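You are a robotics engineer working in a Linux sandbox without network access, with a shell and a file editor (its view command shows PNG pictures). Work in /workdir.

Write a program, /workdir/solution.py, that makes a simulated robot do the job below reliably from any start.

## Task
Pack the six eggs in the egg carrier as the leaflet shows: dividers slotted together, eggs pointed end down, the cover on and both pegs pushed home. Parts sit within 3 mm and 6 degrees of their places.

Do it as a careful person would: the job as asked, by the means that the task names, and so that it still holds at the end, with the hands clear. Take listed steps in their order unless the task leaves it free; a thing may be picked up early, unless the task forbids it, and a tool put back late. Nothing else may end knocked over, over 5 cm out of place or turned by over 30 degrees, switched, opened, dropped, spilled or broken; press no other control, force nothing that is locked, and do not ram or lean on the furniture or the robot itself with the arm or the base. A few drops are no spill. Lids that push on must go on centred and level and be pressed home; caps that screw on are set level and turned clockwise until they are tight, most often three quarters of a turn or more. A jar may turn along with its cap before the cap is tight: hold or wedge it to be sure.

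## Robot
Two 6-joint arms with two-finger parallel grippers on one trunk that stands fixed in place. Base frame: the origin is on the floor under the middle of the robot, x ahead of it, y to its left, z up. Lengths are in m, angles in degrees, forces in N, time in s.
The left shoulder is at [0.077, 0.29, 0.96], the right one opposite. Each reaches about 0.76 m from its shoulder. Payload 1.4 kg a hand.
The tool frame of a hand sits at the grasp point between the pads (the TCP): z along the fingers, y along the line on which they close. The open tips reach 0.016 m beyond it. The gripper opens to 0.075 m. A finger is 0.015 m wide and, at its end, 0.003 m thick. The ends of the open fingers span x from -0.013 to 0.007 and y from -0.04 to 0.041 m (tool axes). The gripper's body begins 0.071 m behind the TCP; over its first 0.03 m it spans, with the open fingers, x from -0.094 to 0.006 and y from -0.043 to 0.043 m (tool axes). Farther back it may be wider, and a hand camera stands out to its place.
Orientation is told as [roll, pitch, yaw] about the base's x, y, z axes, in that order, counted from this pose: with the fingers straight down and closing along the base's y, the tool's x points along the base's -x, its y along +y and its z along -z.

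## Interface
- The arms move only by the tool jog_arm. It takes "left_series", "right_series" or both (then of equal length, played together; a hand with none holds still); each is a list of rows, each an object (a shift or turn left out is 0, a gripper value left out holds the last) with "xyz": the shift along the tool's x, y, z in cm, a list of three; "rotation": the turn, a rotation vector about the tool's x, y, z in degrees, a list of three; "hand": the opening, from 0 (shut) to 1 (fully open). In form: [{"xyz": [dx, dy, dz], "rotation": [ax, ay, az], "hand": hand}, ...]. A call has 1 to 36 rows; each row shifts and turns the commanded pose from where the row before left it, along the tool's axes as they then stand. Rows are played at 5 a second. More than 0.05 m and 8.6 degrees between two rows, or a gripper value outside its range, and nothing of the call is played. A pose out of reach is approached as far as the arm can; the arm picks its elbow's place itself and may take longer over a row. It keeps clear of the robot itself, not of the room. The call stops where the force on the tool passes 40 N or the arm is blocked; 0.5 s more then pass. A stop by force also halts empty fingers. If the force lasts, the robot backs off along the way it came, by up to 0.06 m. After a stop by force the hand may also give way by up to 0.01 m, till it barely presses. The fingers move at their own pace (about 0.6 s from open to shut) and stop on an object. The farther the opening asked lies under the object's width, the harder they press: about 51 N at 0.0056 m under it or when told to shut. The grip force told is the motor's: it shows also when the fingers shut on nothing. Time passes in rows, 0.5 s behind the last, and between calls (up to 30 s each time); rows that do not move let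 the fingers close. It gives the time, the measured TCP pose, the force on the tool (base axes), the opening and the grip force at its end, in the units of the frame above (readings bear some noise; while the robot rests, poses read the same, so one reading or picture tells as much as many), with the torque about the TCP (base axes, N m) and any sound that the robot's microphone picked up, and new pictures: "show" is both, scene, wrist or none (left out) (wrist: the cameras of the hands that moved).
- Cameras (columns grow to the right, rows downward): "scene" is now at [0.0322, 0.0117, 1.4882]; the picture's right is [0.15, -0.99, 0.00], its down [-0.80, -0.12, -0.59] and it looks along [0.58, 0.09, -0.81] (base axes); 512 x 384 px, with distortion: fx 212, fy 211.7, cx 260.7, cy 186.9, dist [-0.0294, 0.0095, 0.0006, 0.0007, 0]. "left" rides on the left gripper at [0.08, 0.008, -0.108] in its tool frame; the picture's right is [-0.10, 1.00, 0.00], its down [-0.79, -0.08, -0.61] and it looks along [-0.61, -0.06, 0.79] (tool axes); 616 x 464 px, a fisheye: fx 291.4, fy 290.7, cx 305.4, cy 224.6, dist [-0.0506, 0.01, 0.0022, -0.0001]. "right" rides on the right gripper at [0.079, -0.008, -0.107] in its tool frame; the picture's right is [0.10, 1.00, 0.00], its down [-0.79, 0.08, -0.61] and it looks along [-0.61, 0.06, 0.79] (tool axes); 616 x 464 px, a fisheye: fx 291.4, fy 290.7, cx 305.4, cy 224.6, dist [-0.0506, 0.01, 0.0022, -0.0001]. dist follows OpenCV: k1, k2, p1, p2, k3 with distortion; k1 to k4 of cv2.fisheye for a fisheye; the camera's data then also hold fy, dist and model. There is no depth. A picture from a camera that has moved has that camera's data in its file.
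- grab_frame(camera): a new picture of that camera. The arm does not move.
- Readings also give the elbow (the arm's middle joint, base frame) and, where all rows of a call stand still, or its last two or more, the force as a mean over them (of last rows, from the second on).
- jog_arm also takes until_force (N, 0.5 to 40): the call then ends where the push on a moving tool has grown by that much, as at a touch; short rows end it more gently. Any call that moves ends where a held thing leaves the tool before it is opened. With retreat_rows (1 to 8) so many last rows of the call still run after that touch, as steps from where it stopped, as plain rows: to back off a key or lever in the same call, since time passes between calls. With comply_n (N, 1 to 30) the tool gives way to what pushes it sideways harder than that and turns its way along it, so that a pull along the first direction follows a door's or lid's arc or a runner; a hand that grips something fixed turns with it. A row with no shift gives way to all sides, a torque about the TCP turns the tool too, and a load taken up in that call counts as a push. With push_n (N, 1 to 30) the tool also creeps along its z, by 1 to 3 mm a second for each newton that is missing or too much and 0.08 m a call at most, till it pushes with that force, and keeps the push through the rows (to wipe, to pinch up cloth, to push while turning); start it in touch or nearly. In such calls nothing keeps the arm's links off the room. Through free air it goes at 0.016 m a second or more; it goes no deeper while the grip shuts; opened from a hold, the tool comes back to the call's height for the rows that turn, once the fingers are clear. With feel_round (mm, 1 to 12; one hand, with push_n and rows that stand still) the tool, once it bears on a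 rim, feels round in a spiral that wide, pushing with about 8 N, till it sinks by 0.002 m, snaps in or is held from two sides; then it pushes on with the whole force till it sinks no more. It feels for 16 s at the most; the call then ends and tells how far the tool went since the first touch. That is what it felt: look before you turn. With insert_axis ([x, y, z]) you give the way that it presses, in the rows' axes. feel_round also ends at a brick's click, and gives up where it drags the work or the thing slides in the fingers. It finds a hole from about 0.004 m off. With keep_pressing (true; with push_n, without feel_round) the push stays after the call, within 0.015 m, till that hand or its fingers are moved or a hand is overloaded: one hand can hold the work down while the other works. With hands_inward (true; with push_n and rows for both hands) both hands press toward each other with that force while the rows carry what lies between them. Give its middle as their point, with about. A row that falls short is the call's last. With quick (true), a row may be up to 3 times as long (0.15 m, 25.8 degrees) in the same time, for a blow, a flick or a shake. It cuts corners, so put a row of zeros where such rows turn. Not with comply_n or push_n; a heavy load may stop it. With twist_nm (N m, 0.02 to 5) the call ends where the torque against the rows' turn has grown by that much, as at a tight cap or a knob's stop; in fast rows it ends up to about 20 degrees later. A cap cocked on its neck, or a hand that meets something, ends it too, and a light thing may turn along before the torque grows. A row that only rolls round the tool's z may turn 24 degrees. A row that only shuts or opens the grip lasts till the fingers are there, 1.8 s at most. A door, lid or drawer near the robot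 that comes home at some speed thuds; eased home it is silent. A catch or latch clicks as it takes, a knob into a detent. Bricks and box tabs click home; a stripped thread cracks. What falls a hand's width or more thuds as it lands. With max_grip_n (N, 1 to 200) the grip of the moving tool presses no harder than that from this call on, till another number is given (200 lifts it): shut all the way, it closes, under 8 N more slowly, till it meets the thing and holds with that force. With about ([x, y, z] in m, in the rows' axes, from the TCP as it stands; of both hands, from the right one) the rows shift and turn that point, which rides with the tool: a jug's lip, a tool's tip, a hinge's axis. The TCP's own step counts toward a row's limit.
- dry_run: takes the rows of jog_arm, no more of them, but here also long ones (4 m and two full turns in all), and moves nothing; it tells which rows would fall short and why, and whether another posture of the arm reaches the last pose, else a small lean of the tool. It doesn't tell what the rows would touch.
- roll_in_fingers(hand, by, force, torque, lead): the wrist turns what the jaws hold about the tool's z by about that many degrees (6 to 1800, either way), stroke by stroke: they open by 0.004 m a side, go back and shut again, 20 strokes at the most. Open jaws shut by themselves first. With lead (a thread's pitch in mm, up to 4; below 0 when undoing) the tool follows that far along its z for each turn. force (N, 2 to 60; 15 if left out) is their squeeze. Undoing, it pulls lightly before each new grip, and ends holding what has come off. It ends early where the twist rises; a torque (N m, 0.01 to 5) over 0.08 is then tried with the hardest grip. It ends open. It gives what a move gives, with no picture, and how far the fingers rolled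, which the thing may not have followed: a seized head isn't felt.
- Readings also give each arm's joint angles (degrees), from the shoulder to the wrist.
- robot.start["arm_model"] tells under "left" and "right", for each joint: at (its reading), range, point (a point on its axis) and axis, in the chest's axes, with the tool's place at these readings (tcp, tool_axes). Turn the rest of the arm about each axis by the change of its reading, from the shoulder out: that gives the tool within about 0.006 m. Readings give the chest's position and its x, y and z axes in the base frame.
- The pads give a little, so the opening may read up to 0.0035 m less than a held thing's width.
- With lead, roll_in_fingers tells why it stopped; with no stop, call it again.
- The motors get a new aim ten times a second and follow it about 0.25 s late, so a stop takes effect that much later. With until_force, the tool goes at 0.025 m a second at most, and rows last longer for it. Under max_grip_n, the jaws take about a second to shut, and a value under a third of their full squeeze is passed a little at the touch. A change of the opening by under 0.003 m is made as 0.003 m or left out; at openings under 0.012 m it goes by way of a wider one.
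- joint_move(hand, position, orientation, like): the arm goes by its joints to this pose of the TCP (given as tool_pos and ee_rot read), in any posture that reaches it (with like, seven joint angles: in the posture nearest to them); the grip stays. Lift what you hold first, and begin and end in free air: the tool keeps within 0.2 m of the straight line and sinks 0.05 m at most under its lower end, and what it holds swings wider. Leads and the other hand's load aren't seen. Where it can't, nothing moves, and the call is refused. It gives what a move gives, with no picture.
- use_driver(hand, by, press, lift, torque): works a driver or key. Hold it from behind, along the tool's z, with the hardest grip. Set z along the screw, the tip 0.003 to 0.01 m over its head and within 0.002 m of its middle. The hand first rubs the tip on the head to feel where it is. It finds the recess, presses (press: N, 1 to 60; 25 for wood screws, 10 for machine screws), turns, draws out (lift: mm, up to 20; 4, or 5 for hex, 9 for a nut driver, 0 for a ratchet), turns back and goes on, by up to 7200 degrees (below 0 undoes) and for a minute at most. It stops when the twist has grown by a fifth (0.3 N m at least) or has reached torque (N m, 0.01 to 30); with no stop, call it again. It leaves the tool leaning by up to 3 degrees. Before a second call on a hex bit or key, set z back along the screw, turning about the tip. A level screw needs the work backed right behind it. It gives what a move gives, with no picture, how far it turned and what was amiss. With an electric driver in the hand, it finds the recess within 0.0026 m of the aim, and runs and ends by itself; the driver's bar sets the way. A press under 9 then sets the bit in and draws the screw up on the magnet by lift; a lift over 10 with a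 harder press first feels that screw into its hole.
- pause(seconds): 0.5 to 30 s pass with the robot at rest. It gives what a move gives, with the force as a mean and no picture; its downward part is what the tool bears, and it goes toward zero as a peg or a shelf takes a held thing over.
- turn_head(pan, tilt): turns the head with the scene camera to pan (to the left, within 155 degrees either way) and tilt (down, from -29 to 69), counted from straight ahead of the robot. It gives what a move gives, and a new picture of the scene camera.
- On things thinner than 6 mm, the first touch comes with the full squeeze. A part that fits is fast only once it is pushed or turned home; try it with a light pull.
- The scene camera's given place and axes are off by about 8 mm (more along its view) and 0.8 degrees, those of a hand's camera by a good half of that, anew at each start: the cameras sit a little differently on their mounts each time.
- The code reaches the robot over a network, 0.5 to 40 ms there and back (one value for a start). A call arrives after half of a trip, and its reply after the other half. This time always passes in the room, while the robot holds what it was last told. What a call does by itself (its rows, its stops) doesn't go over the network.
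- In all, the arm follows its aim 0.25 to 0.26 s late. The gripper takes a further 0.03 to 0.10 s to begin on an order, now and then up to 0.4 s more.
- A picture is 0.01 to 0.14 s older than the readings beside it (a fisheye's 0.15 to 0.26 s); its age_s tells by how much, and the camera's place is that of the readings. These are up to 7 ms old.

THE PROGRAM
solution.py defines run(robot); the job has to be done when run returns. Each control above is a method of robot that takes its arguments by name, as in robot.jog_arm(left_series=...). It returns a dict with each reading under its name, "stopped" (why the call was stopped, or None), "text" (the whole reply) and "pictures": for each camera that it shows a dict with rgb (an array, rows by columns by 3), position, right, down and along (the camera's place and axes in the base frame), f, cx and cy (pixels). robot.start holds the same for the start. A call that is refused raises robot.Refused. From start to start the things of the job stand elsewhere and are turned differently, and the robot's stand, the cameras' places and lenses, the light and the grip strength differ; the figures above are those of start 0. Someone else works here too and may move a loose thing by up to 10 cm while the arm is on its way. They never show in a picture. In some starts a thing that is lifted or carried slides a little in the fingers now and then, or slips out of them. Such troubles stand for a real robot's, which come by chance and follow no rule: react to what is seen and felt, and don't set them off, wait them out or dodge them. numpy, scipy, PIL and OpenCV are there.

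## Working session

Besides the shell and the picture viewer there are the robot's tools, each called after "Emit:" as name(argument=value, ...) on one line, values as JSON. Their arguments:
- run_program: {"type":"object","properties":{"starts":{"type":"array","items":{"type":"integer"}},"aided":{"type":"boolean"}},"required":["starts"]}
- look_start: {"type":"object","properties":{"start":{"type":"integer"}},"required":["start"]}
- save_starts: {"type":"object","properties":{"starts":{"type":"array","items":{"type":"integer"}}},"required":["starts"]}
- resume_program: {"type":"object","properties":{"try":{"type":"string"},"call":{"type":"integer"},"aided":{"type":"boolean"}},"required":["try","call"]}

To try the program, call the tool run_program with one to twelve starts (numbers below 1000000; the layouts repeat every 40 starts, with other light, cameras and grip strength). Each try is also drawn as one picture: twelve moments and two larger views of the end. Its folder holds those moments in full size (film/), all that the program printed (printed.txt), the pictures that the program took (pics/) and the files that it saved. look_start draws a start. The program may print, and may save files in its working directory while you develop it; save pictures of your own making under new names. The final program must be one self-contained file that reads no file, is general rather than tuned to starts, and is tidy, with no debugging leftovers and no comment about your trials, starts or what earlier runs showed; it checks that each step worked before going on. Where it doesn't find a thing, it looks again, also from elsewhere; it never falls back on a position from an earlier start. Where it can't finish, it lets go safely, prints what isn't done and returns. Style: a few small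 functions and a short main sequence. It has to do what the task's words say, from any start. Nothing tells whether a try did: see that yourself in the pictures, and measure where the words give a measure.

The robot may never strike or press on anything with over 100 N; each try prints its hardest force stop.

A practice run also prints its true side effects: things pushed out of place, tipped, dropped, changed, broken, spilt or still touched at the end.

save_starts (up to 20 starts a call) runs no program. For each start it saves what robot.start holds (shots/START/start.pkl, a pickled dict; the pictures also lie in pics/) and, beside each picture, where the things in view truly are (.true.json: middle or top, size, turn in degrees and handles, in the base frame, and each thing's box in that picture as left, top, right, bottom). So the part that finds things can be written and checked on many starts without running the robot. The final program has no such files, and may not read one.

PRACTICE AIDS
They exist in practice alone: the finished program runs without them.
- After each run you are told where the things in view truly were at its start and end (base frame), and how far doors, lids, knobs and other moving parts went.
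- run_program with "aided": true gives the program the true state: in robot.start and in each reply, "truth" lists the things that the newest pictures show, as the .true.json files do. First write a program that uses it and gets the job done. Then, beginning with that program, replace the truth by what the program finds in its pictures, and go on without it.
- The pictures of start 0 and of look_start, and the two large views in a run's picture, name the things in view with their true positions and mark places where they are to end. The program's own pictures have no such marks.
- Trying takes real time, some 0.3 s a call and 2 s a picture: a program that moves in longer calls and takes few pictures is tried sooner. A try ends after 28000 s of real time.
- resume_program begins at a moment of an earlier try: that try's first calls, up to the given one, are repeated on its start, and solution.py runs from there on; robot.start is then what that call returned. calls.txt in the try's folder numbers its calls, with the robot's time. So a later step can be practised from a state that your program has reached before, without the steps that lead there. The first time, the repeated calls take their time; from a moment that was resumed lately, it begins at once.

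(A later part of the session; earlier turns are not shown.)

```bash
cd /workdir && cat src/30_vision.py src/40_arm.py
```

```text
# ---------------------------------------------------------------- vision

class View:
    """A picture of a hand's camera, with the arm's readings at that moment."""

    def __init__(self, arm, picture, other=None):
        self.arm, self.joints, self.width = arm, arm.joints, arm.width
        self.rgb = cv2.GaussianBlur(picture["rgb"].astype(np.float32), (0, 0), 0.7)
        self.focal, self.centre = np.array([picture["f"], picture["fy"]]), np.array([picture["cx"], picture["cy"]])
        self.lens, self.other = picture["dist"], other and (other, other.joints, other.width)
        self.refresh()

    def refresh(self):
        """Takes up the arm's present calibration, and masks the grippers out."""
        self.pose, self.maps = self.arm.tool_at(self.joints) @ self.arm.mount, {}
        free = np.zeros(self.rgb.shape[:2], np.uint8)
        cv2.circle(free, tuple(self.centre.astype(int).tolist()), 292, 1, -1)
        free[345:] = 0
        for arm, joints, width in filter(None, [(self.arm, self.joints, self.width), self.other]):
            for part in fingers(width) + ([] if arm is self.arm else HOUSINGS):
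                points = apply(arm.tool_at(joints), part)
                if apply(inv(self.pose), points)[:, 2].min() > 5:
                    cv2.fillConvexPoly(free, cv2.convexHull(self.project(points).round().astype(np.int32)), 0)
        self.free = cv2.erode(free, np.ones((7, 7), np.uint8), borderValue=0)

    @property
    def eye(self):
        return self.pose[:3, 3]

    def project(self, points):
        local = (points - self.eye) @ self.pose[:3, :3]
        off = np.hypot(local[..., 0], local[..., 1]) + 1e-9
        angle = np.minimum(np.arctan2(off, local[..., 2]), 1.6)
        bent = angle * np.polyval([*self.lens[::-1], 1.0], angle ** 2)
        return self.centre + self.focal * local[..., :2] * (bent / off)[..., None]

    @staticmethod
    def at(image, pixels):
        """Nearest pixel values; the image may be a stack whose layer is the third coordinate."""
        u = np.clip(pixels[..., 0] + 0.5, 0, image.shape[-1] - 1).astype(int)
        v = np.clip(pixels[..., 1] + 0.5, 0, image.shape[-2] - 1).astype(int)
        return image[v, u] if image.ndim == 2 else image[pixels[..., 2].astype(int), v, u]

    def colour(self, name):
        """How well each pixel matches a colour, from 0 to 1."""
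        if name not in self.maps:
            mean, spread = COLOURS[name]
            off = (tint(cv2.blur(self.rgb, (2, 2))) - tint(self.arm.white) - mean) / spread
            self.maps[name] = np.exp(-0.5 * (off ** 2).sum(2) ** 2 / 4).astype(np.float32) * self.free
        return self.maps[name]

    def nearness(self):
        """For each of twelve directions, how near each pixel is to an edge that runs that way."""
        if "edges" not in self.maps:
            gx, gy = (cv2.Sobel(self.rgb / self.arm.white, cv2.CV_32F, i, 1 - i) / 8 for i in (1, 0))
            xx, xy, yy = (gx * gx).sum(2), (gx * gy).sum(2), (gy * gy).sum(2)
            angle, size = np.arctan2(2 * xy, xx - yy) / 2, np.sqrt((xx + yy + np.hypot(xx - yy, 2 * xy)) / 2)
            parts = [(2000 * size * f(angle)).astype(np.int16) for f in (np.cos, np.sin)]
            edges = (cv2.Canny(*parts, 45, 80, L2gradient=True) > 0) & (self.free > 0)
            layers = [~(edges & (np.abs(np.sin(angle - k * np.pi / 12)) < 0.3)) for k in range(12)]
            distance = np.array([cv2.distanceTransform(m.astype(np.uint8), cv2.DIST_L2, 3) for m in layers])
            self.maps["edges"] = 1 / (1 + np.minimum(distance, 50) ** 2 / 5)
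        return self.maps["edges"]

    def normals(self, points, directions):
        run = self.project(points + 0.1 * directions) - self.project(points)
        return run[:, ::-1] * (-1, 1) / (norm(run, axis=1, keepdims=True) + 1e-9)

    def find_edges(self, pixels, normals, window, dark_to_light=False):
        """The distance along each normal to the likeliest edge within the window; nan where there is none."""
        steps = np.arange(-window - 1, window + 1.01, 0.5)
        grid = pixels[:, None] + steps[:, None] * normals[:, None]
        sideways = (normals[:, ::-1] * (-1, 1))[:, None]
        profile = sum(cv2.remap(self.rgb, (grid + k * sideways).astype(np.float32), None, cv2.INTER_LINEAR)
                      for k in (-1.2, 0, 1.2)) / (3 * self.arm.white)
        rise = profile[:, 2:] - profile[:, :-2]
        slope = rise.mean(2) if dark_to_light else norm(rise, axis=2)
        strength = slope / (profile[:, 2:] + profile[:, :-2]).mean(2) if dark_to_light else np.minimum(slope, 0.2)
        peak = (slope[:, 1:-1] >= slope[:, 2:]) & (slope[:, 1:-1] > slope[:, :-2])
        merit = peak * strength[:, 1:-1] * np.exp(-(steps[2:-2] / window) ** 2 * (0.5 if dark_to_light else 1))
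        rows, best = np.arange(len(pixels)), merit.argmax(1) + 1
        before, top, after = slope[rows, best - 1], slope[rows, best], slope[rows, best + 1]
        offset = steps[best + 1] + 0.25 * (before - after) / np.minimum(before - 2 * top + after, -1e-6)
        return np.where((merit.max(1) > 0) & (strength[rows, best] > 0.035), offset, np.nan)

    def share(self, thing):
        """How much of a thing lies in the picture and is not behind a gripper."""
        return self.at(self.free, self.project(apply(thing.pose, thing.shape.points))).mean()

    def outline(self, thing, others=(), masked=True):
        """The points on a thing's edges that this view can see, and the edges' directions."""
        points, directions = thing.shape.edges(apply(inv(thing.pose), self.eye[None])[0])
        points, directions = apply(thing.pose, points), directions @ thing.pose[:3, :3].T
        seen = self.at(self.free, self.project(points)) > 0 if masked else np.ones(len(points), bool)
        for body in ([] if thing.shape is EGG else [thing]) + [o for o in others if o is not thing.original]:
            seen[seen] = ~body.hides(points[seen], self.eye)
        return points[seen], directions[seen]

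    def match(self, thing, moves, others=()):
        """A quick score for a thing's edges and colour after each of many small moves."""
        points, directions = self.outline(thing, others, masked=False)
        if len(points) < 8:
            return np.zeros(len(moves))
        some = np.linspace(0, len(points) - 1, min(len(points), 130)).astype(int)
        points, normals = points[some], self.normals(points[some], directions[some])
        layer = np.round(np.arctan2(normals[:, 1], normals[:, 0]) * 12 / np.pi) % 12
        pixels = self.project(apply(moves, points))
        free = self.at(self.free, pixels)
        near = self.at(self.nearness(), np.dstack([pixels, np.broadcast_to(layer, free.shape)])) * free
        inside = self.project(apply(moves, 0.7 * points[::4] + 0.3 * thing.middle))
        colour = self.at(self.colour(thing.shape.colour), inside)
        return (near.sum(1) + 2 * colour.sum(1)) / (free.sum(1) + 0.25 * len(points))

    def agreement(self, thing, others=()):
        """How much of a thing's outline and colour this view shows where it should be, from 0 to 1."""
        points, directions = self.outline(thing, others)
        if len(points) < 15:
            return 0.0
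        hits = np.abs(self.find_edges(self.project(points), self.normals(points, directions), 2)) < 1.1
        inside = self.project(0.7 * points + 0.3 * thing.middle)
        colour = self.at(self.colour(thing.shape.colour), inside).sum() / (self.at(self.free, inside).sum() + 3)
        return hits.sum() / (len(points) + 5) * min(1.0, 0.3 + 1.4 * colour)


def tint(rgb):
    red, green, blue = np.moveaxis(np.log(rgb + 8), -1, 0)
    return np.stack([red - green, green - blue, green], -1)


def fit(views, freedom, others=()):
    """Moves things and views till the things' edges match the pictures.

    freedom maps each of them that may move to a frame, and to how far it may shift and turn in that frame.
    """
    bodies = list(freedom)
    starts = [body.pose for body in bodies]
    stiffness = np.concatenate([freedom[body][1] for body in bodies]) ** -2.0
    moves = np.zeros(6 * len(bodies))
    for window in (5, 4, 3, 3, 2, 2):
        slopes, offsets = [np.zeros((0, len(moves)))], [np.zeros(0)]
        for view, thing in product(views, [body for body in bodies if isinstance(body, Thing)]):
            points, directions = view.outline(thing, others)
            if len(points) == 0:
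                continue
            pixels, normals = view.project(points), view.normals(points, directions)
            offset = view.find_edges(pixels, normals, window)
            pull = np.stack([((view.project(points + 0.1 * e) - pixels) * normals).sum(1) * 10 for e in np.eye(3)], 1)
            slope = np.zeros((len(points), len(bodies), 6))
            for body, sign in ((thing, 1), (view, -1)):
                if body in freedom:
                    frame = freedom[body][0]
                    lever, force = apply(inv(frame), points), sign * pull @ frame[:3, :3]
                    slope[:, bodies.index(body)] = np.c_[force, np.radians(np.cross(lever, force))]
            slopes.append(slope.reshape(len(points), -1)[np.isfinite(offset)])
            offsets.append(offset[np.isfinite(offset)])
        slope, offset, step = np.concatenate(slopes), np.concatenate(offsets), np.zeros(len(moves))
        for scale in (window, window / 2, window / 4, window / 4):
            weighted = slope.T * 0.7 / (1 + ((offset - slope @ step) / scale) ** 2)
            step = np.linalg.solve(weighted @ slope + np.diag(stiffness), weighted @ offset - stiffness * moves)
        moves += step
        for body, start, move in zip(bodies, starts, moves.reshape(-1, 6)):
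            frame = freedom[body][0]
            body.pose = frame @ to_pose(move) @ inv(frame) @ start


def search(view, thing, frame, reach, angle, others=()):
    """The likeliest poses of a thing that is shifted by up to reach and turned by up to angle in the frame's plane."""
    step = max(2.2 * norm(thing.middle - view.eye) / view.focal[0], reach / 16)
    grid = np.mgrid[-reach:reach + step / 2:step, -reach:reach + step / 2:step].reshape(2, -1).T
    moves = shift(*(grid[norm(grid, axis=1) <= reach + step] @ frame[:3, :2].T).T)
    count = int(np.radians(angle) * thing.shape.radius / step / 1.3 + 0.5)
    found = []
    for turned in np.linspace(-angle, angle, 2 * count + 1) if count else [0.0]:
        trial = thing.copy(frame @ turn("z", turned) @ inv(frame))
        score = view.match(trial, moves, others) * (1 - 0.03 * norm(moves[:, :3, 3], axis=1) / reach)
        found.append((score.max(), moves[score.argmax()] @ trial.pose))
    scores = np.array([0] + [score for score, _ in found] + [0])
    peaks = [found[i] for i in np.flatnonzero((scores[1:-1] >= scores[:-2]) & (scores[1:-1] > scores[2:]))]
    return [pose for _, pose in sorted(peaks, key=lambda peak: -peak[0])[:3]]


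def shake(view, thing, slack, others=()):
    """Improves a rough pose by trying many small changes of its distance, place and tilt."""
    random = np.random.default_rng(0)
    for scale in (1, 1, 0.7, 0.5, 0.3):
        ray = (thing.middle - view.eye) / norm(thing.middle - view.eye)
        draws = random.normal(size=(1500, 7)) * scale * (np.arange(1500) > 0)[:, None]
        moves = shift(*(thing.middle + 3 * draws[:, :3] + 1.5 * slack[0] * draws[:, 6:] * ray).T)
        moves[:, :3, :3] = Rotation.from_rotvec(0.8 * slack[1] * draws[:, 3:6], degrees=True).as_matrix()
        moves = moves @ shift(*-thing.middle)
        thing.pose = moves[view.match(thing, moves, others).argmax()] @ thing.pose


def locate(view, thing, reach, angle, others=(), slack=(1.5, 0.4), frame=None):
    """Sets a thing's pose to where the view shows it, and returns how well that agrees.

    It is sought in the frame's plane (its own, if none is given), which it may leave by the slack (mm, degrees).
    """
    start = thing.pose
    best = (0.0, start)
    angle = min(angle, thing.shape.symmetry / 2) if frame is None else angle
    spread = np.array([4, 4, slack[0], slack[1], slack[1], 4 if angle else slack[1]])
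    for pose in search(view, thing, start if frame is None else frame, reach, angle, others):
        thing.pose = pose
        if slack[1] > 1.5:
            shake(view, thing, slack, others)
        fit([view], {thing: (thing.pose if frame is None else frame, spread)}, others)
        best = max(best, (view.agreement(thing, others), thing.pose), key=lambda option: option[0])
        if best[0] > 0.9:
            break
    thing.pose = best[1]
    return best[0]


def spots(views, shape, size):
    """Places on the table that stand out by a shape's colour over about that size, the best first."""
    x, y = np.mgrid[100:860:3.0, -680:760:3.0]
    places = np.stack([x, y, np.full_like(x, TABLE + shape.middle[2])], -1)
    total, weight = 0, 0.05
    for view in views:
        pixels, nearness = view.project(places), (300 / norm(places - view.eye, axis=-1)) ** 2
        total = total + view.at(view.colour(shape.colour), pixels) * nearness
        weight = weight + view.at(view.free, pixels) * nearness
    score, around = (cv2.GaussianBlur(total / weight, (0, 0), size / k) for k in (12, 4))
    score = (score - around) * ((x > 180) & (x < 800 - shape.radius) & (np.abs(y - 40) < 640))
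    peaks = (score == cv2.dilate(score, np.ones((int(size / 4) * 2 + 1,) * 2))) & (score > 0.07)
    return places[peaks][np.argsort(-score[peaks])][:, :2]


# ---------------------------------------------------------------- calibration

NEAR_BODY = np.array([0.0, 11.0, 94.0, 74.0, 0.0, 0.0])
OFFSET_SPREAD = np.array([0.7, 0.7, 1.2, 2.5, 2.0, 2.5] * 2 + [2.5] * 6)


def measure_table_colour(views):
    """The colour of the table top: the commonest among the lighter half of what lies on it."""
    x, y = np.mgrid[300:560:5.0, -400:500:5.0]
    samples = []
    for view in views:
        pixels = view.project(np.stack([x, y, np.full_like(x, TABLE)], -1))
        u, v = pixels[view.at(view.free, pixels) > 0].round().astype(int).T
        samples.append(view.rgb[v, u])
    samples = np.concatenate(samples)
    samples = samples[samples[:, 2] > np.percentile(samples[:, 2], 45)]
    return np.median(samples, 0).astype(np.float32)


def fit_mount(arm, views):
    """Finds how the camera sits on the hand from the fingers' outlines."""
    nominal, spread, move = arm.mount, np.array([4.4, 2.5, 4.7, 0.4, 0.4, 0.4]), np.zeros(6)

    def project(view, move, points):
        view.pose = shift(*move[:3]) @ nominal @ to_pose(np.r_[0, 0, 0, move[3:]])
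        return view.project(points)

    for window in (24, 20, 14, 10, 7, 5, 4, 3, 2, 2):
        matches = []
        for view, sign in product(views, (1, -1)):
            tip = [(6.2, 0.8, 15.6), (6.2, 2.2, 15.6)]
            lines = [(FINGER_FRONT, (0, sign, 0)), (tip, (0, 0, 1)), (FINGER_REAR, (0, -sign, 0))]
            for line, outward in lines[:3 if view.width > 35 else 2]:
                points, directions = along(finger(line, view.width, sign), 0.4 if line is tip else 2)
                pixels, normals = project(view, move, points), view.normals(points, directions)
                normals *= np.sign(((view.project(points + 0.1 * np.array(outward)) - pixels) * normals).sum(1))[:, None]
                offset = view.find_edges(pixels, normals, window, dark_to_light=True)
                good = np.isfinite(offset)
                matches.append((view, points[good], (pixels + offset[:, None] * normals)[good], normals[good]))

        def misfit(move):
            errors = np.concatenate([((project(v, move, p) - seen) * n).sum(1) for v, p, seen, n in matches])
            return np.r_[np.sign(errors) * np.sqrt(np.log1p((4 * errors / window) ** 2)) / 2, move / spread]

        move = least_squares(misfit, move, max_nfev=8).x
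    arm.mount = shift(*move[:3]) @ nominal @ to_pose(np.r_[0, 0, 0, move[3:]])


def fit_offsets(arms, things, sightings):
    """Finds the arms' offsets and roots and the things' poses from (view, thing, its pose as that camera saw it).

    Returns each sighting's misfit.
    """
    hand, part = np.array([(arms.index(view.arm), things.index(thing)) for view, thing, _ in sightings]).T
    joints, nominal = np.array([view.joints for view, _, _ in sightings]), np.array([arm.nominal for arm in arms])
    seen = np.array([view.arm.mount @ pose for view, _, pose in sightings])
    spread = np.repeat([1.3, 0.3], 3) * norm([pose[:3, 3] for _, _, pose in sightings], axis=1)[:, None] / 300

    def unpack(x):
        """A root is shifted so that the tool is read about right when it is near the body."""
        offsets = x[:12].reshape(2, 6)
        moved = between(forward(np.zeros(3), NEAR_BODY), forward(np.zeros(3), NEAR_BODY + offsets))[:, :3]
        return offsets, nominal - moved + x[12:18].reshape(2, 3), flat(*x[18:].reshape(-1, 3).T)

    def misfits(x):
        offsets, roots, poses = unpack(x)
        return between(poses[part], forward(roots[hand].T, joints + offsets[hand]) @ seen) / spread

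    x = guess = np.concatenate([np.zeros(18)] + [(*thing.pose[:2, 3], heading(thing.pose)) for thing in things])
    doubt = np.r_[OFFSET_SPREAD, np.full(3 * len(things), 100)]
    for loss in ("linear", "soft_l1"):
        x = least_squares(lambda x: np.r_[misfits(x).ravel(), (x - guess) / doubt], x, loss=loss, f_scale=2).x
    offsets, roots, poses = unpack(x)
    for i, arm in enumerate(arms):
        arm.offsets, arm.root = offsets[i], roots[i]
    for thing, pose in zip(things, poses):
        thing.pose = pose
    return norm(misfits(x), axis=1)


# ---------------------------------------------------------------- arms

def corners(low, high, counts):
    return np.array(list(product(*(np.linspace(a, b, n) for a, b, n in zip(low, high, counts)))))


# The gripper's body, the wrist behind it and the camera, in the tool frame.
HOUSINGS = [corners((-94, -43, -101), (6, 43, -71), (5, 5, 2)), corners((-80, -36, -230), (-8, 36, -110), (2, 2, 4)),
            corners((58, -22, -126), (95, 22, -92), (3, 3, 3))]
LIMITS = np.array([(-140, -85, 18, -86, -80, -114), (140, 115, 172, 86, 80, 114)], float)


class Arm:
    """One arm. Its motors' readings plus the offsets, counted from its root, give the tool's true pose."""

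    def __init__(self, robot, side):
        self.robot, self.side, g = robot, side, 1 if side == "left" else -1
        self.root = self.nominal = np.array([60.0, 300.0 * g, 960.0])
        self.offsets, self.lead, self.white, self.held = np.zeros(6), np.zeros(6), None, None
        self.mount = shift(80, 7.9 * g, -107.4)
        self.mount[:3, :3] = Rotation.from_matrix(
            [[-0.0976 * g, -0.7871, -0.6091], [0.9952, -0.0772 * g, -0.0598 * g], [0, -0.612, 0.7908]]).as_matrix()
        self.read(robot.start)
        self.command = forward(self.nominal, self.joints)

    def read(self, reply):
        pose = shift(*np.array(reply[self.side + "_tool_pos"]) * 1000)
        pose[:3, :3] = Rotation.from_euler("xyz", reply[self.side + "_ee_rot"], degrees=True).as_matrix()
        self.joints = inverse(self.nominal, pose @ DOWN)[0]
        self.width = reply[self.side + "_width"] * 1000

    def tool_at(self, joints):
        return forward(self.root, joints + self.offsets)

    @property
    def pose(self):
        return self.tool_at(self.joints)

    def jog(self, rows, **options):
        for first in range(0, len(rows), 36):
            reply = self.robot.jog_arm(**{self.side + "_series": rows[first:first + 36]}, **options)
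            self.read(reply)
            if reply["stopped"]:
                self.command, self.lead = forward(self.nominal, self.joints), np.zeros(6)
                raise Failed(f"the {self.side} arm was stopped: {reply['stopped']}")

    def play(self, tools, opening=None):
        """Takes the tool through the poses, one to a row; the opening is in mm."""
        rows = []
        for joints in inverse(self.root, np.array(tools))[0]:
            aim = nudged(forward(self.nominal, np.clip(joints - self.offsets, *LIMITS)), self.lead)
            way = between(self.command, aim)
            count = int(max(norm(way[:3]) / 45, norm(way[3:]) / 8)) + 1
            for _ in range(count):
                step = to_step(inv(self.command) @ nudged(self.command, way / count))
                self.command = nudged(self.command, way / count)
                rows.append({"xyz": (step[:3] / 10).tolist(), "rotation": step[3:].tolist()})
        if opening is not None:
            rows[0]["hand"] = opening / 75
        self.jog(rows)

    def slide(self, goal, step=5.0, within=0.8, tries=6, most=12.0):
        """Moves the tool straight to the goal, leading the soft joints by their error. Returns what is left of the way."""
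        start, limit = self.pose, np.repeat([most, most / 6], 3)
        way = between(start, goal)
        count = int(max(norm(way[:3]), 2 * norm(way[3:])) / step) + 1
        for i in range(1, count + tries + 1):
            aim = nudged(start, way * min(i / count, 1))
            self.play([aim])
            error = between(self.pose, aim)
            if i >= count and norm(error * (1, 1, 0.7, 1, 1, 0.7)) < within:
                break
            self.lead = np.clip(self.lead + 0.65 * error, -limit, limit)
        return norm(error[:3])

    def relax(self):
        """Stops pressing on whatever the tool touches."""
        self.lead = np.zeros(6)
        self.play([self.pose])

    def open(self, opening, bearer=None):
        """Opens the fingers; what they held stays with the bearer."""
        if self.held:
            self.held.ride(bearer)
        self.held = None
        self.jog([{"hand": opening / 75}, {}])

    def shut(self, force):
        self.jog([{"hand": 0.0}, {}, {}, {}], max_grip_n=force)

    def hold(self, thing):
        self.held = thing
        thing.ride(self)

    def strain(self, tools):
        """What it costs to take up each tool pose; 1000 or more if it is out of reach."""
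        joints, spare = inverse(self.root, tools)
        room = np.minimum(joints - self.offsets - LIMITS[0], LIMITS[1] - joints + self.offsets).min(-1)
        return 30 / np.maximum(spare - 3, 0.01) + 12 / np.maximum(room, 0.01)

    def spheres(self, tools):
        """Centres and radii of spheres that enclose the hand and the forearm."""
        elbow, wrist, _ = (link[..., None, :3, 3] for link in links(self.root, inverse(self.root, tools)[0]))
        forearm = elbow + (wrist - elbow) * np.array([0, 0.35, 0.7, 1])[:, None]
        hand = apply(tools, np.array([(-4, 0, 0), (-15, 25, -50), (-15, -25, -50), (-55, 0, -80), (-44, 0, -165),
                                      (75, 0, -115), (15, 0, -110)], float))
        return np.concatenate([hand, forearm], -2), np.array([32, 40, 40, 58, 55, 36, 35, 55, 50, 50, 55])
```

```bash
cd /workdir && cat src/50_cell.py src/60_survey.py
```

```text
# ---------------------------------------------------------------- looking and planning

def aimed(yaw, pitch, roll=0.0):
    """Tool orientation(s): fingers down, the camera behind them seen along the yaw, then pitched forward."""
    return turn("z", yaw) @ turn("y", -np.asarray(pitch)) @ turn("x", roll) @ DOWN


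def options(*ranges):
    """Every combination of the ranges' values, as one array for each range."""
    return np.array(list(product(*ranges)), float).T


def level(pose, height=0.0):
    """The pose set level at a height over the table, with its place and heading kept."""
    return flat(pose[0, 3], pose[1, 3], heading(pose), height)


def raised(tools, lift):
    """Tool poses drawn back, half upward and half along the fingers."""
    return shift(z=lift / 2) @ tools @ shift(z=-lift / 2)


def bearing(arm, point):
    x, y = np.asarray(point)[:2] - arm.root[:2]
    return np.degrees(np.arctan2(y, x))


def evenly(root, nodes, step):
    """Tool poses along nodes given as joint angles, in rows of at most about that step that start and end gently."""
    fine = np.concatenate([np.linspace(a, b, 12, endpoint=False) for a, b in zip(nodes, nodes[1:])] + [nodes[-1:]])
    tools = forward(root, fine)
    ways = between(tools[:-1], tools[1:])
    length = np.r_[0, np.cumsum(np.maximum(norm(ways[:, :3], axis=1) / step, norm(ways[:, 3:], axis=1) / 6.5) + 1e-9)]
    ticks = np.linspace(0, 1, int(1.25 * length[-1]) + 3)
    eased = length[-1] * (ticks - 0.1 * np.sin(2 * np.pi * ticks))
    return forward(root, np.stack([np.interp(eased, length, column) for column in fine.T], 1))


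class Cell:
    """The two arms and all that is known to stand on the table."""

    def __init__(self, robot):
        self.robot, self.things = robot, []
        self.arms = self.left, self.right = Arm(robot, "left"), Arm(robot, "right")

    def other(self, arm):
        return self.right if arm is self.left else self.left

    def all(self, name):
        return [thing for thing in self.things if thing.name == name]

    def loose(self, name):
        return [thing for thing in self.all(name) if not thing.seated]

    def vacant(self, name, seats):
        """The seats that none of the things of that name has taken yet."""
        taken = [thing.local[:3, 3] for thing in self.all(name) if thing.seated]
        return [seat for seat in seats if all(norm(seat[:3, 3] - place) > 20 for place in taken)]

    def look(self, *arms):
        """A picture from each of these arms, taken at rest."""
        reply = self.robot.pause(seconds=0.5)
        for arm in self.arms:
            arm.read(reply)
        return [View(arm, self.robot.grab_frame(camera=arm.side)["pictures"][arm.side], self.other(arm)) for arm in arms]

    def distance(self, points, ignore=()):
        """How far each point is from the nearest thing, up to 40 mm."""
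        gaps = np.full(points.shape[:-1], 40.0)
        for thing in self.things:
            if thing not in ignore and not (thing.bearer in ignore and thing.bearer in self.arms):
                near = norm(points - thing.middle, axis=-1) < thing.shape.radius + 70
                gaps[near] = np.minimum(gaps[near], thing.distance(points[near]))
        return gaps

    def gap(self, arm, tools, width, ignore=(), load=False):
        """The clearance of the hand (and of its load) at each tool pose, up to 40 mm."""
        parts = fingers(width) + HOUSINGS
        if load and arm.held:
            parts.append(apply(arm.held.local, arm.held.shape.points[::len(arm.held.shape.points) // 60]))
        points = apply(tools, np.concatenate(parts))
        gaps = np.minimum(points[..., 2] - TABLE, self.distance(points, [*ignore, arm])).min(-1)
        mine, radii = arm.spheres(tools)
        trunk = np.maximum(mine[..., :7, 0] - 70, np.abs(mine[..., :7, 1]) - 400) - radii[:7]
        if self.other(arm) not in ignore:
            theirs = self.other(arm).spheres(self.other(arm).pose)[0]
            gaps = np.minimum(gaps, (norm(mine[..., None, :] - theirs, axis=-1) - radii[:, None] - radii).min((-1, -2)))
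        return np.minimum(gaps, trunk.min(-1))

    def cost(self, arm, tools, width, ignore=(), rise=0.0):
        """How awkward and how cramped each tool pose is; it has to be within reach that much higher, too."""
        costs = np.maximum(arm.strain(tools), arm.strain(raised(tools, rise)))
        able = costs < 1000
        if able.any():
            gaps = self.gap(arm, tools[able], width, [*ignore, self.other(arm)])
            costs[able] += 12 / np.maximum(gaps - 0.5, 0.01)
        return costs

    def travel(self, arm, goal, opening=None):
        """Takes the tool to the goal by the lowest way that is clear; a long way leads over the tallest part."""
        start, best = arm.pose, None
        width = max(arm.width, opening or 0)
        for height in (0, 130, 170, 210, 250)[int(norm(between(start, goal)[:2]) > 100):]:
            ends = [[shift(z=up) @ pose for up in np.linspace(0, max(TABLE + height - pose[2, 3], 0), 4)]
                    for pose in (start, goal)]
            nodes = np.clip(inverse(arm.root, np.array(ends[0] + ends[1][::-1]))[0] - arm.offsets, *LIMITS)
            tools = evenly(arm.root, nodes + arm.offsets, 26 if arm.held else 36)
            gaps = self.gap(arm, tools, width, load=True)
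            away = np.minimum(*(norm(tools[:, :2, 3] - pose[:2, 3], axis=1) for pose in (start, goal)))
            margin = (gaps - np.minimum(0.5 * away + min(gaps[0], gaps[-1], 20) - 2, 25)).min()
            if best is None or margin > best[0]:
                best = margin, tools
            if margin >= 0:
                break
        if best[0] < -20:
            raise Failed(f"no clear way for the {arm.side} arm")
        arm.lead = np.zeros(6)
        arm.play(best[1][1:], opening)

    def park(self, arm):
        goal = flat(260, 420 if arm is self.left else -320, 0, 250) @ aimed(0, 10)
        if norm(between(arm.pose, goal)) > 30:
            self.travel(arm, goal)

    def watch(self, arm, target, azimuth=None, elevation=65, distance=270):
        """Aims a hand's camera at a point, from as near the wished direction and distance as it can."""
        azimuth = bearing(arm, target) if azimuth is None else azimuth
        yaw, up, far = options(azimuth + np.arange(-90, 91, 15), range(25, 91, 8), distance + np.arange(-30, 121, 30))
        tools = shift(*target) @ aimed(yaw, 90 - up) @ shift(z=-far) @ turn("y", 15.0) @ shift(*-arm.mount[:3, 3])
        costs = arm.strain(tools) + 200 / np.maximum(self.gap(arm, tools, 75) - 15, 0.01)
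        costs += ((yaw - azimuth) / 25) ** 2 + ((up - elevation) / 12) ** 2 + ((far - distance) / 50) ** 2
        if costs.min() >= 1000:
            raise Failed(f"the {arm.side} camera cannot be aimed there")
        self.travel(arm, tools[costs.argmin()], None if arm.held else 75)


# ---------------------------------------------------------------- finding the parts

# Where the cameras go to see the whole table: x, y, height, yaw and pitch of the tool, and the opening.
LOOKOUTS = {
    "left": [(290, 420, 260, 0, 12, 75), (370, 400, 250, 0, 30, 20), (400, 160, 260, -10, 32, 45),
             (290, 130, 260, -10, 12, 20)],
    "right": [(280, -130, 260, 0, 10, 75), (400, -110, 260, 5, 34, 20), (400, -310, 250, 0, 34, 45),
              (290, -320, 260, 0, 12, 20)],
}


def scan(cell, arm, turned=0.0):
    """Pictures of an arm's half of the table."""
    cell.park(cell.other(arm))
    views = []
    for x, y, height, yaw, pitch, opening in LOOKOUTS[arm.side]:
        cell.travel(arm, flat(x, y, 0, height) @ aimed(yaw + turned, pitch), opening)
        views += cell.look(arm)
    return views


def best_views(views, thing):
    return sorted(views, key=lambda view: -view.share(thing) ** 3 / norm(thing.middle - view.eye))


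def confirm(views, thing, others, reach, slack):
    """Seeks a thing round its pose in the views that show it best; returns how well the best two agree."""
    guess, best = thing.pose, (0.0, thing.pose)
    for first in best_views(views, thing)[:2]:
        thing.pose = guess
        score, pose = locate(first, thing, reach, 180, others, slack), thing.pose
        if score > 0.5:
            seconds = [view for view in best_views(views, thing) if view is not first][:2]
            again = [locate(view, thing.copy(), 4 * slack[0], 8, others, slack) for view in seconds]
            best = max(best, ((score + max(again)) / 2, pose), key=lambda option: option[0])
        if best[0] > 0.8:
            break
    thing.pose = best[1]
    return best[0]


def discover(views, name, shape, count, others=(), slack=(3.0, 0.8)):
    """Up to so many things of a shape that the views show, and that are not among the others."""
    found, size = [], min(1.3 * shape.radius, 130)
    for x, y in spots(views, shape, size)[:2 * count + 5]:
        thing = Thing(name, shape, flat(x, y))
        if any(other.shape is not TRAY and other.distance(thing.middle[None])[0] < 3 for other in others):
            continue
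        if any(other.shape is TRAY and other.distance(apply(thing.pose, np.zeros((1, 3))))[0] < 1 for other in others):
            thing.pose = shift(z=EGG_SEAT) @ thing.pose
        found.append((confirm(views, thing, others, 0.6 * size, slack), thing))
        chosen = []
        for score, thing in sorted(found, key=lambda option: -option[0]):
            if score > 0.62 and all(other.distance(thing.middle[None])[0] > 3 for _, other in chosen):
                chosen.append((score, thing))
        if sum(score > 0.8 for score, _ in chosen) >= count:
            break
    return [thing for _, thing in chosen[:count]] if found else []


def calibrate(cell, views, reach, slack):
    """Finds both arms' joint offsets from pictures of the large things; returns whether that went well."""
    sightings, things = [], [thing for thing in cell.things if thing.shape.radius > 50]
    for view, thing in product(views, things):
        trial = thing.copy()
        if view.share(trial) > 0.6 and norm(trial.middle - view.eye) < 700:
            if locate(view, trial, reach, reach / 4, cell.things, slack) > 0.75:
                sightings.append((view, thing, inv(view.pose) @ trial.pose))
    if len({view.arm for view, _, _ in sightings}) < 2:
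        return False
    misfits = fit_offsets([cell.left, cell.right], things, sightings)
    for view in views:
        view.refresh()
    return np.percentile(misfits, 70) < 4


def find(cell, views, name, shape, count, slack=(3.0, 0.8)):
    """Adds so many things of a shape to the cell; takes more pictures from other angles while some are missing."""
    for turned in (-30, 30, None):
        cell.things += discover(views, name, shape, count - len(cell.all(name)), cell.things, slack)
        if len(cell.all(name)) == count:
            return cell.all(name)[0]
        if turned is None:
            raise Failed(f"{len(cell.all(name))} of {count} found: {name}")
        views += scan(cell, cell.left, turned) + scan(cell, cell.right, turned)


def survey(cell):
    """Calibrates the cameras and the arms, and finds every part."""
    views = []
    for arm in cell.arms:
        own = scan(cell, arm)
        arm.white = measure_table_colour(own)
        fit_mount(arm, own)
        views += own
    for view in views:
        view.refresh()
    cell.carrier = find(cell, views, "carrier", CARRIER, 1, (10, 3))
    for arm in cell.arms[::-1]:
        cell.park(cell.other(arm))
        for azimuth in (-70, 70):
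            cell.watch(arm, cell.carrier.middle, bearing(arm, cell.carrier.middle) + azimuth, 80)
            views += cell.look(arm)
    calibrate(cell, views, 50, (10, 3))
    cell.cover = find(cell, views, "cover", COVER, 1)
    cell.tray = find(cell, views, "tray", TRAY, 1)
    cell.rack = find(cell, views, "rack", rack_shape((0, 1, 2)), 1)
    if not calibrate(cell, views, 16, (5, 1.5)):
        raise Failed("the pictures do not agree with the arms' readings")
    cell.dividers = [Thing("divider", shape, place, cell.rack) for shape, place in RACK_SLOTS]
    find(cell, views, "egg", EGG, 6)
    find(cell, views, "peg", PEG, 2)


def refind(cell, thing):
    """Seeks a thing that is not where it was: first round that place, then all over the table."""
    others = [other for other in cell.things if other is not thing and other.bearer is not thing]
    arm = min((arm for arm in cell.arms if not arm.held), key=lambda arm: norm(thing.middle - arm.root))
    cell.park(cell.other(arm))
    views = []
    for azimuth in (-30, 30):
        cell.watch(arm, thing.middle, bearing(arm, thing.middle) + azimuth, 65, 330)
        views += cell.look(arm)
    for turned in (0, 30, None):
        found = discover(views, thing.name, thing.shape, 1, others)
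        if found:
            thing.ride(None)
            pose = found[0].pose
            flipped = thing.shape.symmetry == 180 and pose[:3, 0] @ thing.pose[:3, 0] < 0
            thing.pose = pose @ turn("z", 180.0 * flipped)
            return
        if turned is None:
            raise Failed(f"the {thing.name} cannot be found")
        views += scan(cell, cell.left, turned) + scan(cell, cell.right, turned)
```

```bash
cd /workdir && cat src/70_handling.py src/80_steps.py src/90_main.py
```

```text
# ---------------------------------------------------------------- picking and putting

PAD = np.array([-2.0, 0.0, 8.0])


class Lost(Failed):
    """A thing is not where it was believed to be."""

    def __init__(self, thing):
        super().__init__(f"the {thing.name} is not where it was")
        self.thing = thing.original


def grips(point, orientations):
    """Tool poses that put the middle of the pads on a point."""
    return shift(*point) @ orientations @ shift(*-PAD)


def see(cell, view, thing, reach, least=0.5):
    """Updates a thing's pose from a view. What a hand holds can only slide and turn between the pads."""
    start = thing.pose
    if isinstance(thing.bearer, Arm):
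        plane = thing.bearer.pose @ shift(*PAD) @ turn("x", 90.0)
        score = locate(view, thing, reach, reach, cell.things, (0.4, 0.4), plane)
    else:
        score = locate(view, thing, reach, 30 * reach / thing.shape.radius, cell.things)
    if score < least:
        thing.pose = start
        raise Lost(thing)


def picking_cost(cell, arm, thing, grasps, opening):
    """What each grasp costs. The hand should not reach far past the thing, where the leaflet leans."""
    tools = thing.pose @ grasps
    x, _, z = np.moveaxis(apply(tools, np.concatenate(fingers(opening) + HOUSINGS)[::3]), -1, 0)
    beyond = (x - 0.45 * (z - TABLE)).max(-1) - max(thing.middle[0] + 30, cell.tray.middle[0] + 150)
    return cell.cost(arm, tools, opening, [thing.original], 40) + np.maximum(beyond, 0) / 3


def choose(cell, arm, thing, grasps, seats, openings, penalty=0.0):
    """The cheapest grasp and seat in the carrier for a thing, after their cost. Both are relative poses.

    The penalty may depend on the seat (rows) and the grasp (columns).
    """
    if arm.held:
        grasps, costs = inv(thing.local)[None], np.zeros((len(seats), 1))
    else:
        costs = np.zeros((len(seats), 1)) + picking_cost(cell, arm, thing, grasps, openings[0]) + penalty
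    able = costs < costs.min() + 25
    tools = cell.carrier.pose @ seats[:, None] @ grasps
    costs[able] += cell.cost(arm, tools[able], openings[1], [thing.original], 50)
    for i, j in zip(*np.nonzero(able & (costs < costs[able].min() + 5))):
        sights = apply(cell.carrier.pose @ seats[i] @ shift(*thing.shape.middle), corners((-8, -8, 20), (8, 8, 20), (2, 2, 1)))
        costs[i, j] += 5 * cell.carrier.hides(sights, (tools[i, j] @ arm.mount)[:3, 3]).mean()
    seat, grasp = np.unravel_index(np.where(able, costs, np.inf).argmin(), costs.shape)
    return costs[seat, grasp], arm, grasps[grasp], seats[seat]


def cheapest(plans, thing):
    cost, *plan = min(plans, key=lambda plan: plan[0])
    if cost >= 1000:
        raise Failed(f"the {thing.name} or its place is out of reach")
    return plan


def take(cell, arm, thing, grasp, widths, force, opening):
    """Closes the fingers on a thing, guided by the hand's camera; they have to end up between the two widths apart."""
    landmark = cell.rack if thing.bearer is cell.rack else thing
    cell.park(cell.other(arm))
    cell.travel(arm, raised(thing.pose @ grasp, 50.0), opening)
    see(cell, *cell.look(arm), landmark, 22)
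    for lift in (22.0, 0.0, 0.0, 0.0):
        arm.slide(raised(thing.pose @ grasp, lift), within=0.6 + lift / 20)
        see(cell, *cell.look(arm), landmark, 6, 0.35)
        if norm((inv(thing.pose @ grasp) @ arm.pose)[:3, 3] * (0.5, 1, 0.5)) < 0.9:
            break
    arm.shut(force)
    if not widths[0] < arm.width < widths[1]:
        withdraw(arm, opening)
        raise Lost(thing)
    arm.hold(thing)
    thing.local = shift(y=-apply(thing.local @ grasp, PAD[None])[0, 1]) @ thing.local
    thing.local = squared(thing.local) if thing.shape is not EGG else thing.local


def squared(local):
    """A flat-sided thing's pose in the hand once the pads have turned it parallel to them."""
    axes = np.concatenate([local[:3, :3].T, -local[:3, :3].T])
    axis = axes[axes[:, 1].argmax()]
    twist = Rotation.align_vectors([(0, 1, 0)], [axis])[0].as_rotvec(degrees=True)
    return shift(*PAD) @ to_pose(np.r_[0, 0, 0, twist]) @ shift(*-PAD) @ local


def withdraw(arm, opening, bearer=None, lift=45.0):
    """Lets go and lifts the hand clear."""
    arm.relax()
    arm.open(opening, bearer)
    arm.slide(shift(z=lift) @ arm.pose, step=7, tries=0)


def inspect(cell, arm, thing, observer, reach):
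    """Sees where the carrier stands and how a thing sits; the observer's camera adds a view from the side."""
    carrier, views = cell.carrier, cell.look(*filter(None, (arm, observer)))
    first, second = (thing, carrier) if thing.shape is COVER else (carrier, thing)
    see(cell, views[0], first, reach)
    freedom = {carrier: (carrier.pose, np.array([2, 2, 2, 0.5, 0.5, 1])), thing: (thing.pose, np.full(6, reach / 16))}
    if observer:
        twin = first.copy()
        locate(views[1], twin, 10, 2, cell.things, (2.5, 0.7))
        views[1].pose = first.pose @ inv(twin.pose) @ views[1].pose
        freedom[views[1]] = carrier.pose, np.repeat([2, 0.5], 3)
    if len(views[-1].outline(second, cell.things)[0]) > 30:
        if reach > 5 or views[-1].agreement(second, cell.things) < 0.4:
            see(cell, views[-1], second, reach, 0.3)
    fit(views, freedom, cell.things)


def put(cell, arm, seat, way, opening, observer=None):
    """Seats the held thing. The seat is relative to the carrier, and the way to it is a list of offsets from the seat."""
    thing = arm.held

    def tool_for(offset):
        return cell.carrier.pose @ seat @ offset @ inv(thing.local)

    cell.park(cell.other(arm))
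    cell.travel(arm, shift(z=15.0) @ tool_for(way[0]))
    if observer:
        cell.watch(observer, thing.middle - (0, 0, 30), None, 35, 250)
    for _ in range(4):
        inspect(cell, arm, thing, observer, 16)
        for done, offset in enumerate(way):
            arm.slide(tool_for(offset), step=4, within=0.6, most=8)
            inspect(cell, arm, thing, observer, 5)
            error = between(arm.pose, tool_for(offset))
            if max(norm(error[:3]), norm(error[3:])) > 4:
                break
        else:
            withdraw(arm, opening, cell.carrier)
            return inspect(cell, arm, thing, observer, 8)
        arm.relax()
        for offset in way[:max(done, 1)][::-1]:
            arm.slide(tool_for(offset), tries=0)
    raise Failed(f"the {thing.name} does not go into its place")


def approve(thing, seat):
    """Marks a thing as done if it was last seen in its seat."""
    centre = shift(*thing.shape.middle)
    error = to_step(inv(seat @ centre) @ thing.local @ centre) * (thing.name != "divider", 1, 1, 1, 1, thing.shape is not EGG)
    if norm(error[:3]) > 2.8 or norm(error[3:]) > 5:
        raise Failed(f"the {thing.name} does not sit right")
    thing.seated = True
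    if thing.name == "divider":
        thing.local = seat


# ---------------------------------------------------------------- the steps of the job

def drag_plans(cell):
    """Ways for the carrier (as poses, with a cost) to a free place between the tray and the cover, lying crosswise."""
    carrier, (tray_x, tray_y, _) = cell.carrier, cell.tray.middle
    start = np.r_[carrier.pose[:2, 3], heading(carrier.pose)]
    outline = carrier.shape.points[carrier.shape.points[:, 2] < 45][::6] + (0, 0, 5)
    ticks, plans = np.linspace(0, 1, 25)[:, None], []
    for dx, dy, yaw in product((0, 25), (0, 25, 50), (-115, -90, -65, 65, 90, 115)):
        way = np.array([max(tray_x - 35, 330) + dx, max(tray_y + 240, 0) + dy, yaw]) - start
        way[2] = (way[2] + 180) % 360 - 180
        for pace in ((1, 1, 1), (0.5, 0.5, 2.5), (2, 0.4, 2), (0.4, 2, 2), (2, 2, 0.5))[:5 * (abs(way[2]) < 110)]:
            poses = flat(*(start + way * ticks ** np.array(pace)).T)
            gaps = cell.distance(apply(poses, outline), [carrier]).min(1)
            cost = 60 / max(gaps[3:].min() - 4, 0.01) + (dx + dy) / 15 + abs(abs(yaw) - 90) / 8 + abs(way[2]) / 60
            plans.append((cost + 0.2 * (pace != (1, 1, 1)), poses))
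    return sorted(plans, key=lambda plan: plan[0])[:12]


def plan_drag(cell):
    """The best arm, grasp of a post, the post's width in that grasp and way for the carrier."""
    best = (1000, None)
    for (cost, poses), arm, end, yaw in product(drag_plans(cell), cell.arms, (98, -98), range(0, 360, 90)):
        for pitch in (0, 15, 28, 40):
            grasp, width = grips((end, 0, 92), aimed(yaw, pitch)), 10 if yaw % 180 else 28
            total = cost + pitch / 20 + arm.strain(np.r_[poses, shift(z=55.0) @ poses[[0, -1]]] @ grasp).max()
            if total < best[0]:
                best = total, (arm, grasp, width, poses)
    if best[1] is None:
        raise Failed("the carrier cannot be brought within reach")
    return best[1]


def bring_carrier(cell):
    """Slides the carrier by a post to where both hands reach all of it."""
    arm, grasp, width, poses = plan_drag(cell)
    if norm(between(poses[0], poses[-1]) * (1, 1, 1, 0, 0, 2)) < 30:
        return
    take(cell, arm, cell.carrier, grasp, (width - 4, width + 2), 40, width + 26)
    height = shift(z=cell.carrier.pose[2, 3] - TABLE)
    for pose in poses[2::2]:
        arm.slide(height @ pose @ inv(cell.carrier.local), step=12, tries=0, most=20)
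    withdraw(arm, width + 26)
    cell.carrier.pose = level(cell.carrier.pose)
    see(cell, *cell.look(arm), cell.carrier, 16)


def either_way(seat):
    return seat @ turn("z", np.array([0.0, 180.0]))


def plan_divider(cell, divider, seat):
    """Far dividers are taken with the hand rolled; they stand parallel to the pads once they are out of the rack."""
    arm, asides = cell.left, (0,) if divider.shape is LONG else (14, -14)
    yaw, pitch, roll, aside = options((0, 180), (0, 10, 20), range(-26, 27, 2), asides)
    grasps, upright = (turn("z", yaw) @ grips((aside, 0, 22), aimed(0, pitch, r)) for r in (roll, 0))
    costs = arm.strain(divider.pose @ grasps) + arm.strain(raised(divider.pose @ grasps, 30.0))
    costs = costs + np.abs(roll) + pitch / 10 + [
        cell.cost(arm, cell.carrier.pose @ flip @ upright, 14, [divider], 60) for flip in either_way(seat)]
    flip, best = np.unravel_index(costs.argmin(), costs.shape)
    return cheapest([(costs.min(), arm, grasps[best], either_way(seat)[flip])], divider)


def fit_divider(cell):
    """Takes the next divider from the rack and slots it into the carrier."""
    slot, divider = next((slot, divider) for slot, divider in enumerate(cell.dividers) if not divider.seated)
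    arm, grasp, seat = plan_divider(cell, divider, DIVIDER_SEATS[slot])
    if not arm.held:
        take(cell, arm, divider, grasp, (0.8, 10), 8 if abs(grasp[1, 2]) > 0.05 else 30, 20)
        if divider not in cell.things:
            cell.rack.shape = rack_shape(range(slot + 1, 3))
            cell.things.append(divider)
        arm.slide(raised(arm.pose, 14.0), step=3, tries=8, within=2, most=30)
        arm.shut(30)
    if divider.shape is LONG:
        across = np.sign(np.sin(2 * np.radians(heading(cell.carrier.pose) - bearing(cell.right, cell.carrier.middle))))
        way = [shift(z=z) @ turn("z", across * swing) for z, swing in ((45, 35), (29, 15), (29, 0), (-1.5, 0))]
    else:
        way = [shift(x, 0, z) @ turn("y", tilt)
               for x, z, tilt in ((-2.5, 36, 6), (-2.5, 25.5, 6), (0.7, 25.5, 6), (0.5, 17, 0), (0, -1.5, 0))]
    put(cell, arm, seat, way, 14, cell.right)
    approve(divider, seat)


def plan_egg(cell, arm, egg, cup):
    plans, seats = [], cup @ turn("z", np.arange(0, 360, 7.5))
    yaw = bearing(arm, egg.middle) - heading(egg.pose) + np.arange(-90, 91, 15)
    for pitch in (12, 22, 30, 37, 43):
        grasps = grips((0, 0, 31), aimed(yaw, pitch)) @ shift(-1.5, 0, -3.0)
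        costs = picking_cost(cell, arm, egg, grasps, 60)
        plans.append(choose(cell, arm, egg, grasps[[costs.argmin()]], seats, (60, 45), pitch / 15))
    return min(plans, key=lambda plan: plan[0])


def pack_egg(cell):
    """Stands an egg in the farthest empty cup as it stood before, pointed end down."""
    cup = max(cell.vacant("egg", EGG_SEATS), key=lambda cup: norm((cell.carrier.pose @ cup)[:3, 3] - cell.right.root))
    eggs = {arm: arm.held or min(cell.loose("egg"), key=lambda egg: norm(egg.middle - arm.root) + norm(egg.middle - cell.carrier.middle))
            for arm in [arm for arm in cell.arms if arm.held] or cell.arms}
    arm, grasp, seat = cheapest([plan_egg(cell, arm, egg, cup) for arm, egg in eggs.items()], cell.loose("egg")[0])
    if not arm.held:
        take(cell, arm, eggs[arm], grasp, (38, 46), 12, 60)
        arm.slide(shift(z=20.0) @ arm.pose, step=7, tries=0)
    put(cell, arm, seat, shift(z=np.array([42, 12, 0.0])), 47)
    approve(eggs[arm], seat)


def plan_cover(cell):
    yaw, pitch = options((0, 180), (0, 10, 20, -10))
    grasps, seats = grips((0, 0, 46), aimed(yaw, pitch)), either_way(COVER_SEAT)
    return cheapest([choose(cell, cell.left, cell.cover, grasps, seats, (40, 35), np.abs(pitch) / 10)], cell.cover)


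def fit_cover(cell):
    """Lowers the cover over the posts."""
    arm, grasp, seat = plan_cover(cell)
    if not arm.held:
        take(cell, arm, cell.cover, grasp, (12, 18), 45, 40)
        arm.slide(shift(z=25.0) @ arm.pose, tries=0)
    put(cell, arm, seat, shift(z=np.array([66, 40, 33, 22, -1.0])), 35, cell.right)
    approve(cell.cover, seat)
    cell.carrier.shape = closed_shape(cell.cover.local)
    cell.things = [thing for thing in cell.things if thing.bearer is not cell.carrier]


def peg_grasps(askew=(0,)):
    """Grasps of a peg's head, across it or lengthwise above the shank, and a penalty for each."""
    side, askew, pitch = options((0, 90, 180, 270), askew, (0, 12, 22, 32, 42, 51))
    lengthwise = side % 180 > 0
    height = 3.5 + 5.5 * lengthwise + 10 * np.sin(np.radians(pitch)) + 7.6 * np.cos(np.radians(pitch))
    grasps = grips((-17 + lengthwise, 0, height), aimed(side + askew, pitch))
    return grasps, 2 * lengthwise + np.abs(askew) / 4 + (pitch / 20) ** 2


def plan_entry(cell, peg, entry):
    grasps, penalty = peg_grasps()
    arms = [peg.bearer] if peg.bearer in cell.arms else cell.arms
    return min((choose(cell, arm, peg, grasps, entry[None], (34, 24), penalty) for arm in arms), key=lambda plan: plan[0])


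def plan_relay(cell, peg, entry):
    """A way to lay the peg on the cover such that one of the hands can put it in from there."""
    x, y, yaw = options((-50, 50), (-42, 42), range(0, 360, 30))
    seats, (grasps, penalty) = shift(x, y, 78.0) @ turn("z", yaw), peg_grasps((0, -14, 14, -28, 28))
    later = np.array([[plan_entry(cell, peg.copy(cell.carrier.pose @ seat @ inv(peg.pose)), entry)[0]] for seat in seats])
    arms = [peg.bearer] if peg.bearer in cell.arms else cell.arms
    return min((choose(cell, arm, peg, grasps, seats, (38, 26), penalty + later) for arm in arms), key=lambda plan: plan[0])


def enter_peg(cell, peg, entry):
    """Puts a peg's tip through a post. One that lies awkwardly is first laid on the cover and taken anew."""
    for relay in (True, False)[int(plan_entry(cell, peg, entry)[0] < 20):]:
        plan = plan_relay if relay else plan_entry
        arm, grasp, seat = cheapest([plan(cell, peg, entry)], peg)
        if not arm.held:
            take(cell, arm, peg, grasp, (10, 20), 25, 36)
            arm.slide(raised(arm.pose, 25.0), step=7, tries=0)
            arm, _, seat = cheapest([plan(cell, peg, entry)], peg)
        way = [(0, 14), (0, 0.5)] if relay else [(-24, 12), (-22, 1.2), (-10, 1.2), (0, 0.8)]
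        put(cell, arm, seat, [shift(x, 0, z) for x, z in way], arm.width + 8)


def plan_pinch(cell, peg, home):
    yaw, pitch = options((90, 270), (0, 10, 20, 30))
    height = 10 + 10 * np.sin(np.radians(pitch)) + 7.6 * np.cos(np.radians(pitch))
    pinches = home @ grips((-11, 0, height), aimed(yaw, pitch))
    costs = np.array([cell.cost(arm, cell.carrier.pose @ pinches, 68, [peg], 45) + pitch / 10 for arm in cell.arms])
    arm, best = np.unravel_index(costs.argmin(), costs.shape)
    return cheapest([(costs.min(), cell.arms[arm], pinches[best])], peg)


def push_peg_home(cell, peg, home):
    """Squeezes the peg's head against its post, so that the carrier is not pushed about."""
    arm, pinch = plan_pinch(cell, peg, home)
    take(cell, arm, cell.carrier, pinch, (24, 29.5), 60, 70)
    withdraw(arm, 50)
    peg.local = home
    inspect(cell, arm, peg, None, 8)


def fit_peg(cell):
    """Puts the next peg into the post that suits it best, and pushes it home."""
    peg = min(cell.loose("peg"), key=lambda peg: (peg.bearer is None, norm(peg.middle - cell.right.root)))
    seats = cell.vacant("peg", PEG_SEATS)
    begun = [seat for seat in seats if norm(between(cell.carrier.pose @ seat @ shift(-9.0), peg.pose) * (1, 1, 1, 0.5, 0.5, 0.5)) < 14]
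    seat = begun[0] if begun else min(seats, key=lambda seat: plan_entry(cell, peg, seat @ shift(-15.0))[0])
    if peg.bearer in cell.arms or not begun:
        enter_peg(cell, peg, seat @ shift(-15.0))
    push_peg_home(cell, peg, seat)
    approve(peg, seat)


# ---------------------------------------------------------------- the job

STEPS = [("finding the parts", survey), ("bringing the carrier near", bring_carrier),
         *[(f"divider {n} of 3", fit_divider) for n in (1, 2, 3)], *[(f"egg {n} of 6", pack_egg) for n in range(1, 7)],
         ("the cover", fit_cover), *[(f"peg {n} of 2", fit_peg) for n in (1, 2)]]


def complete(cell, step):
    step(cell)
```

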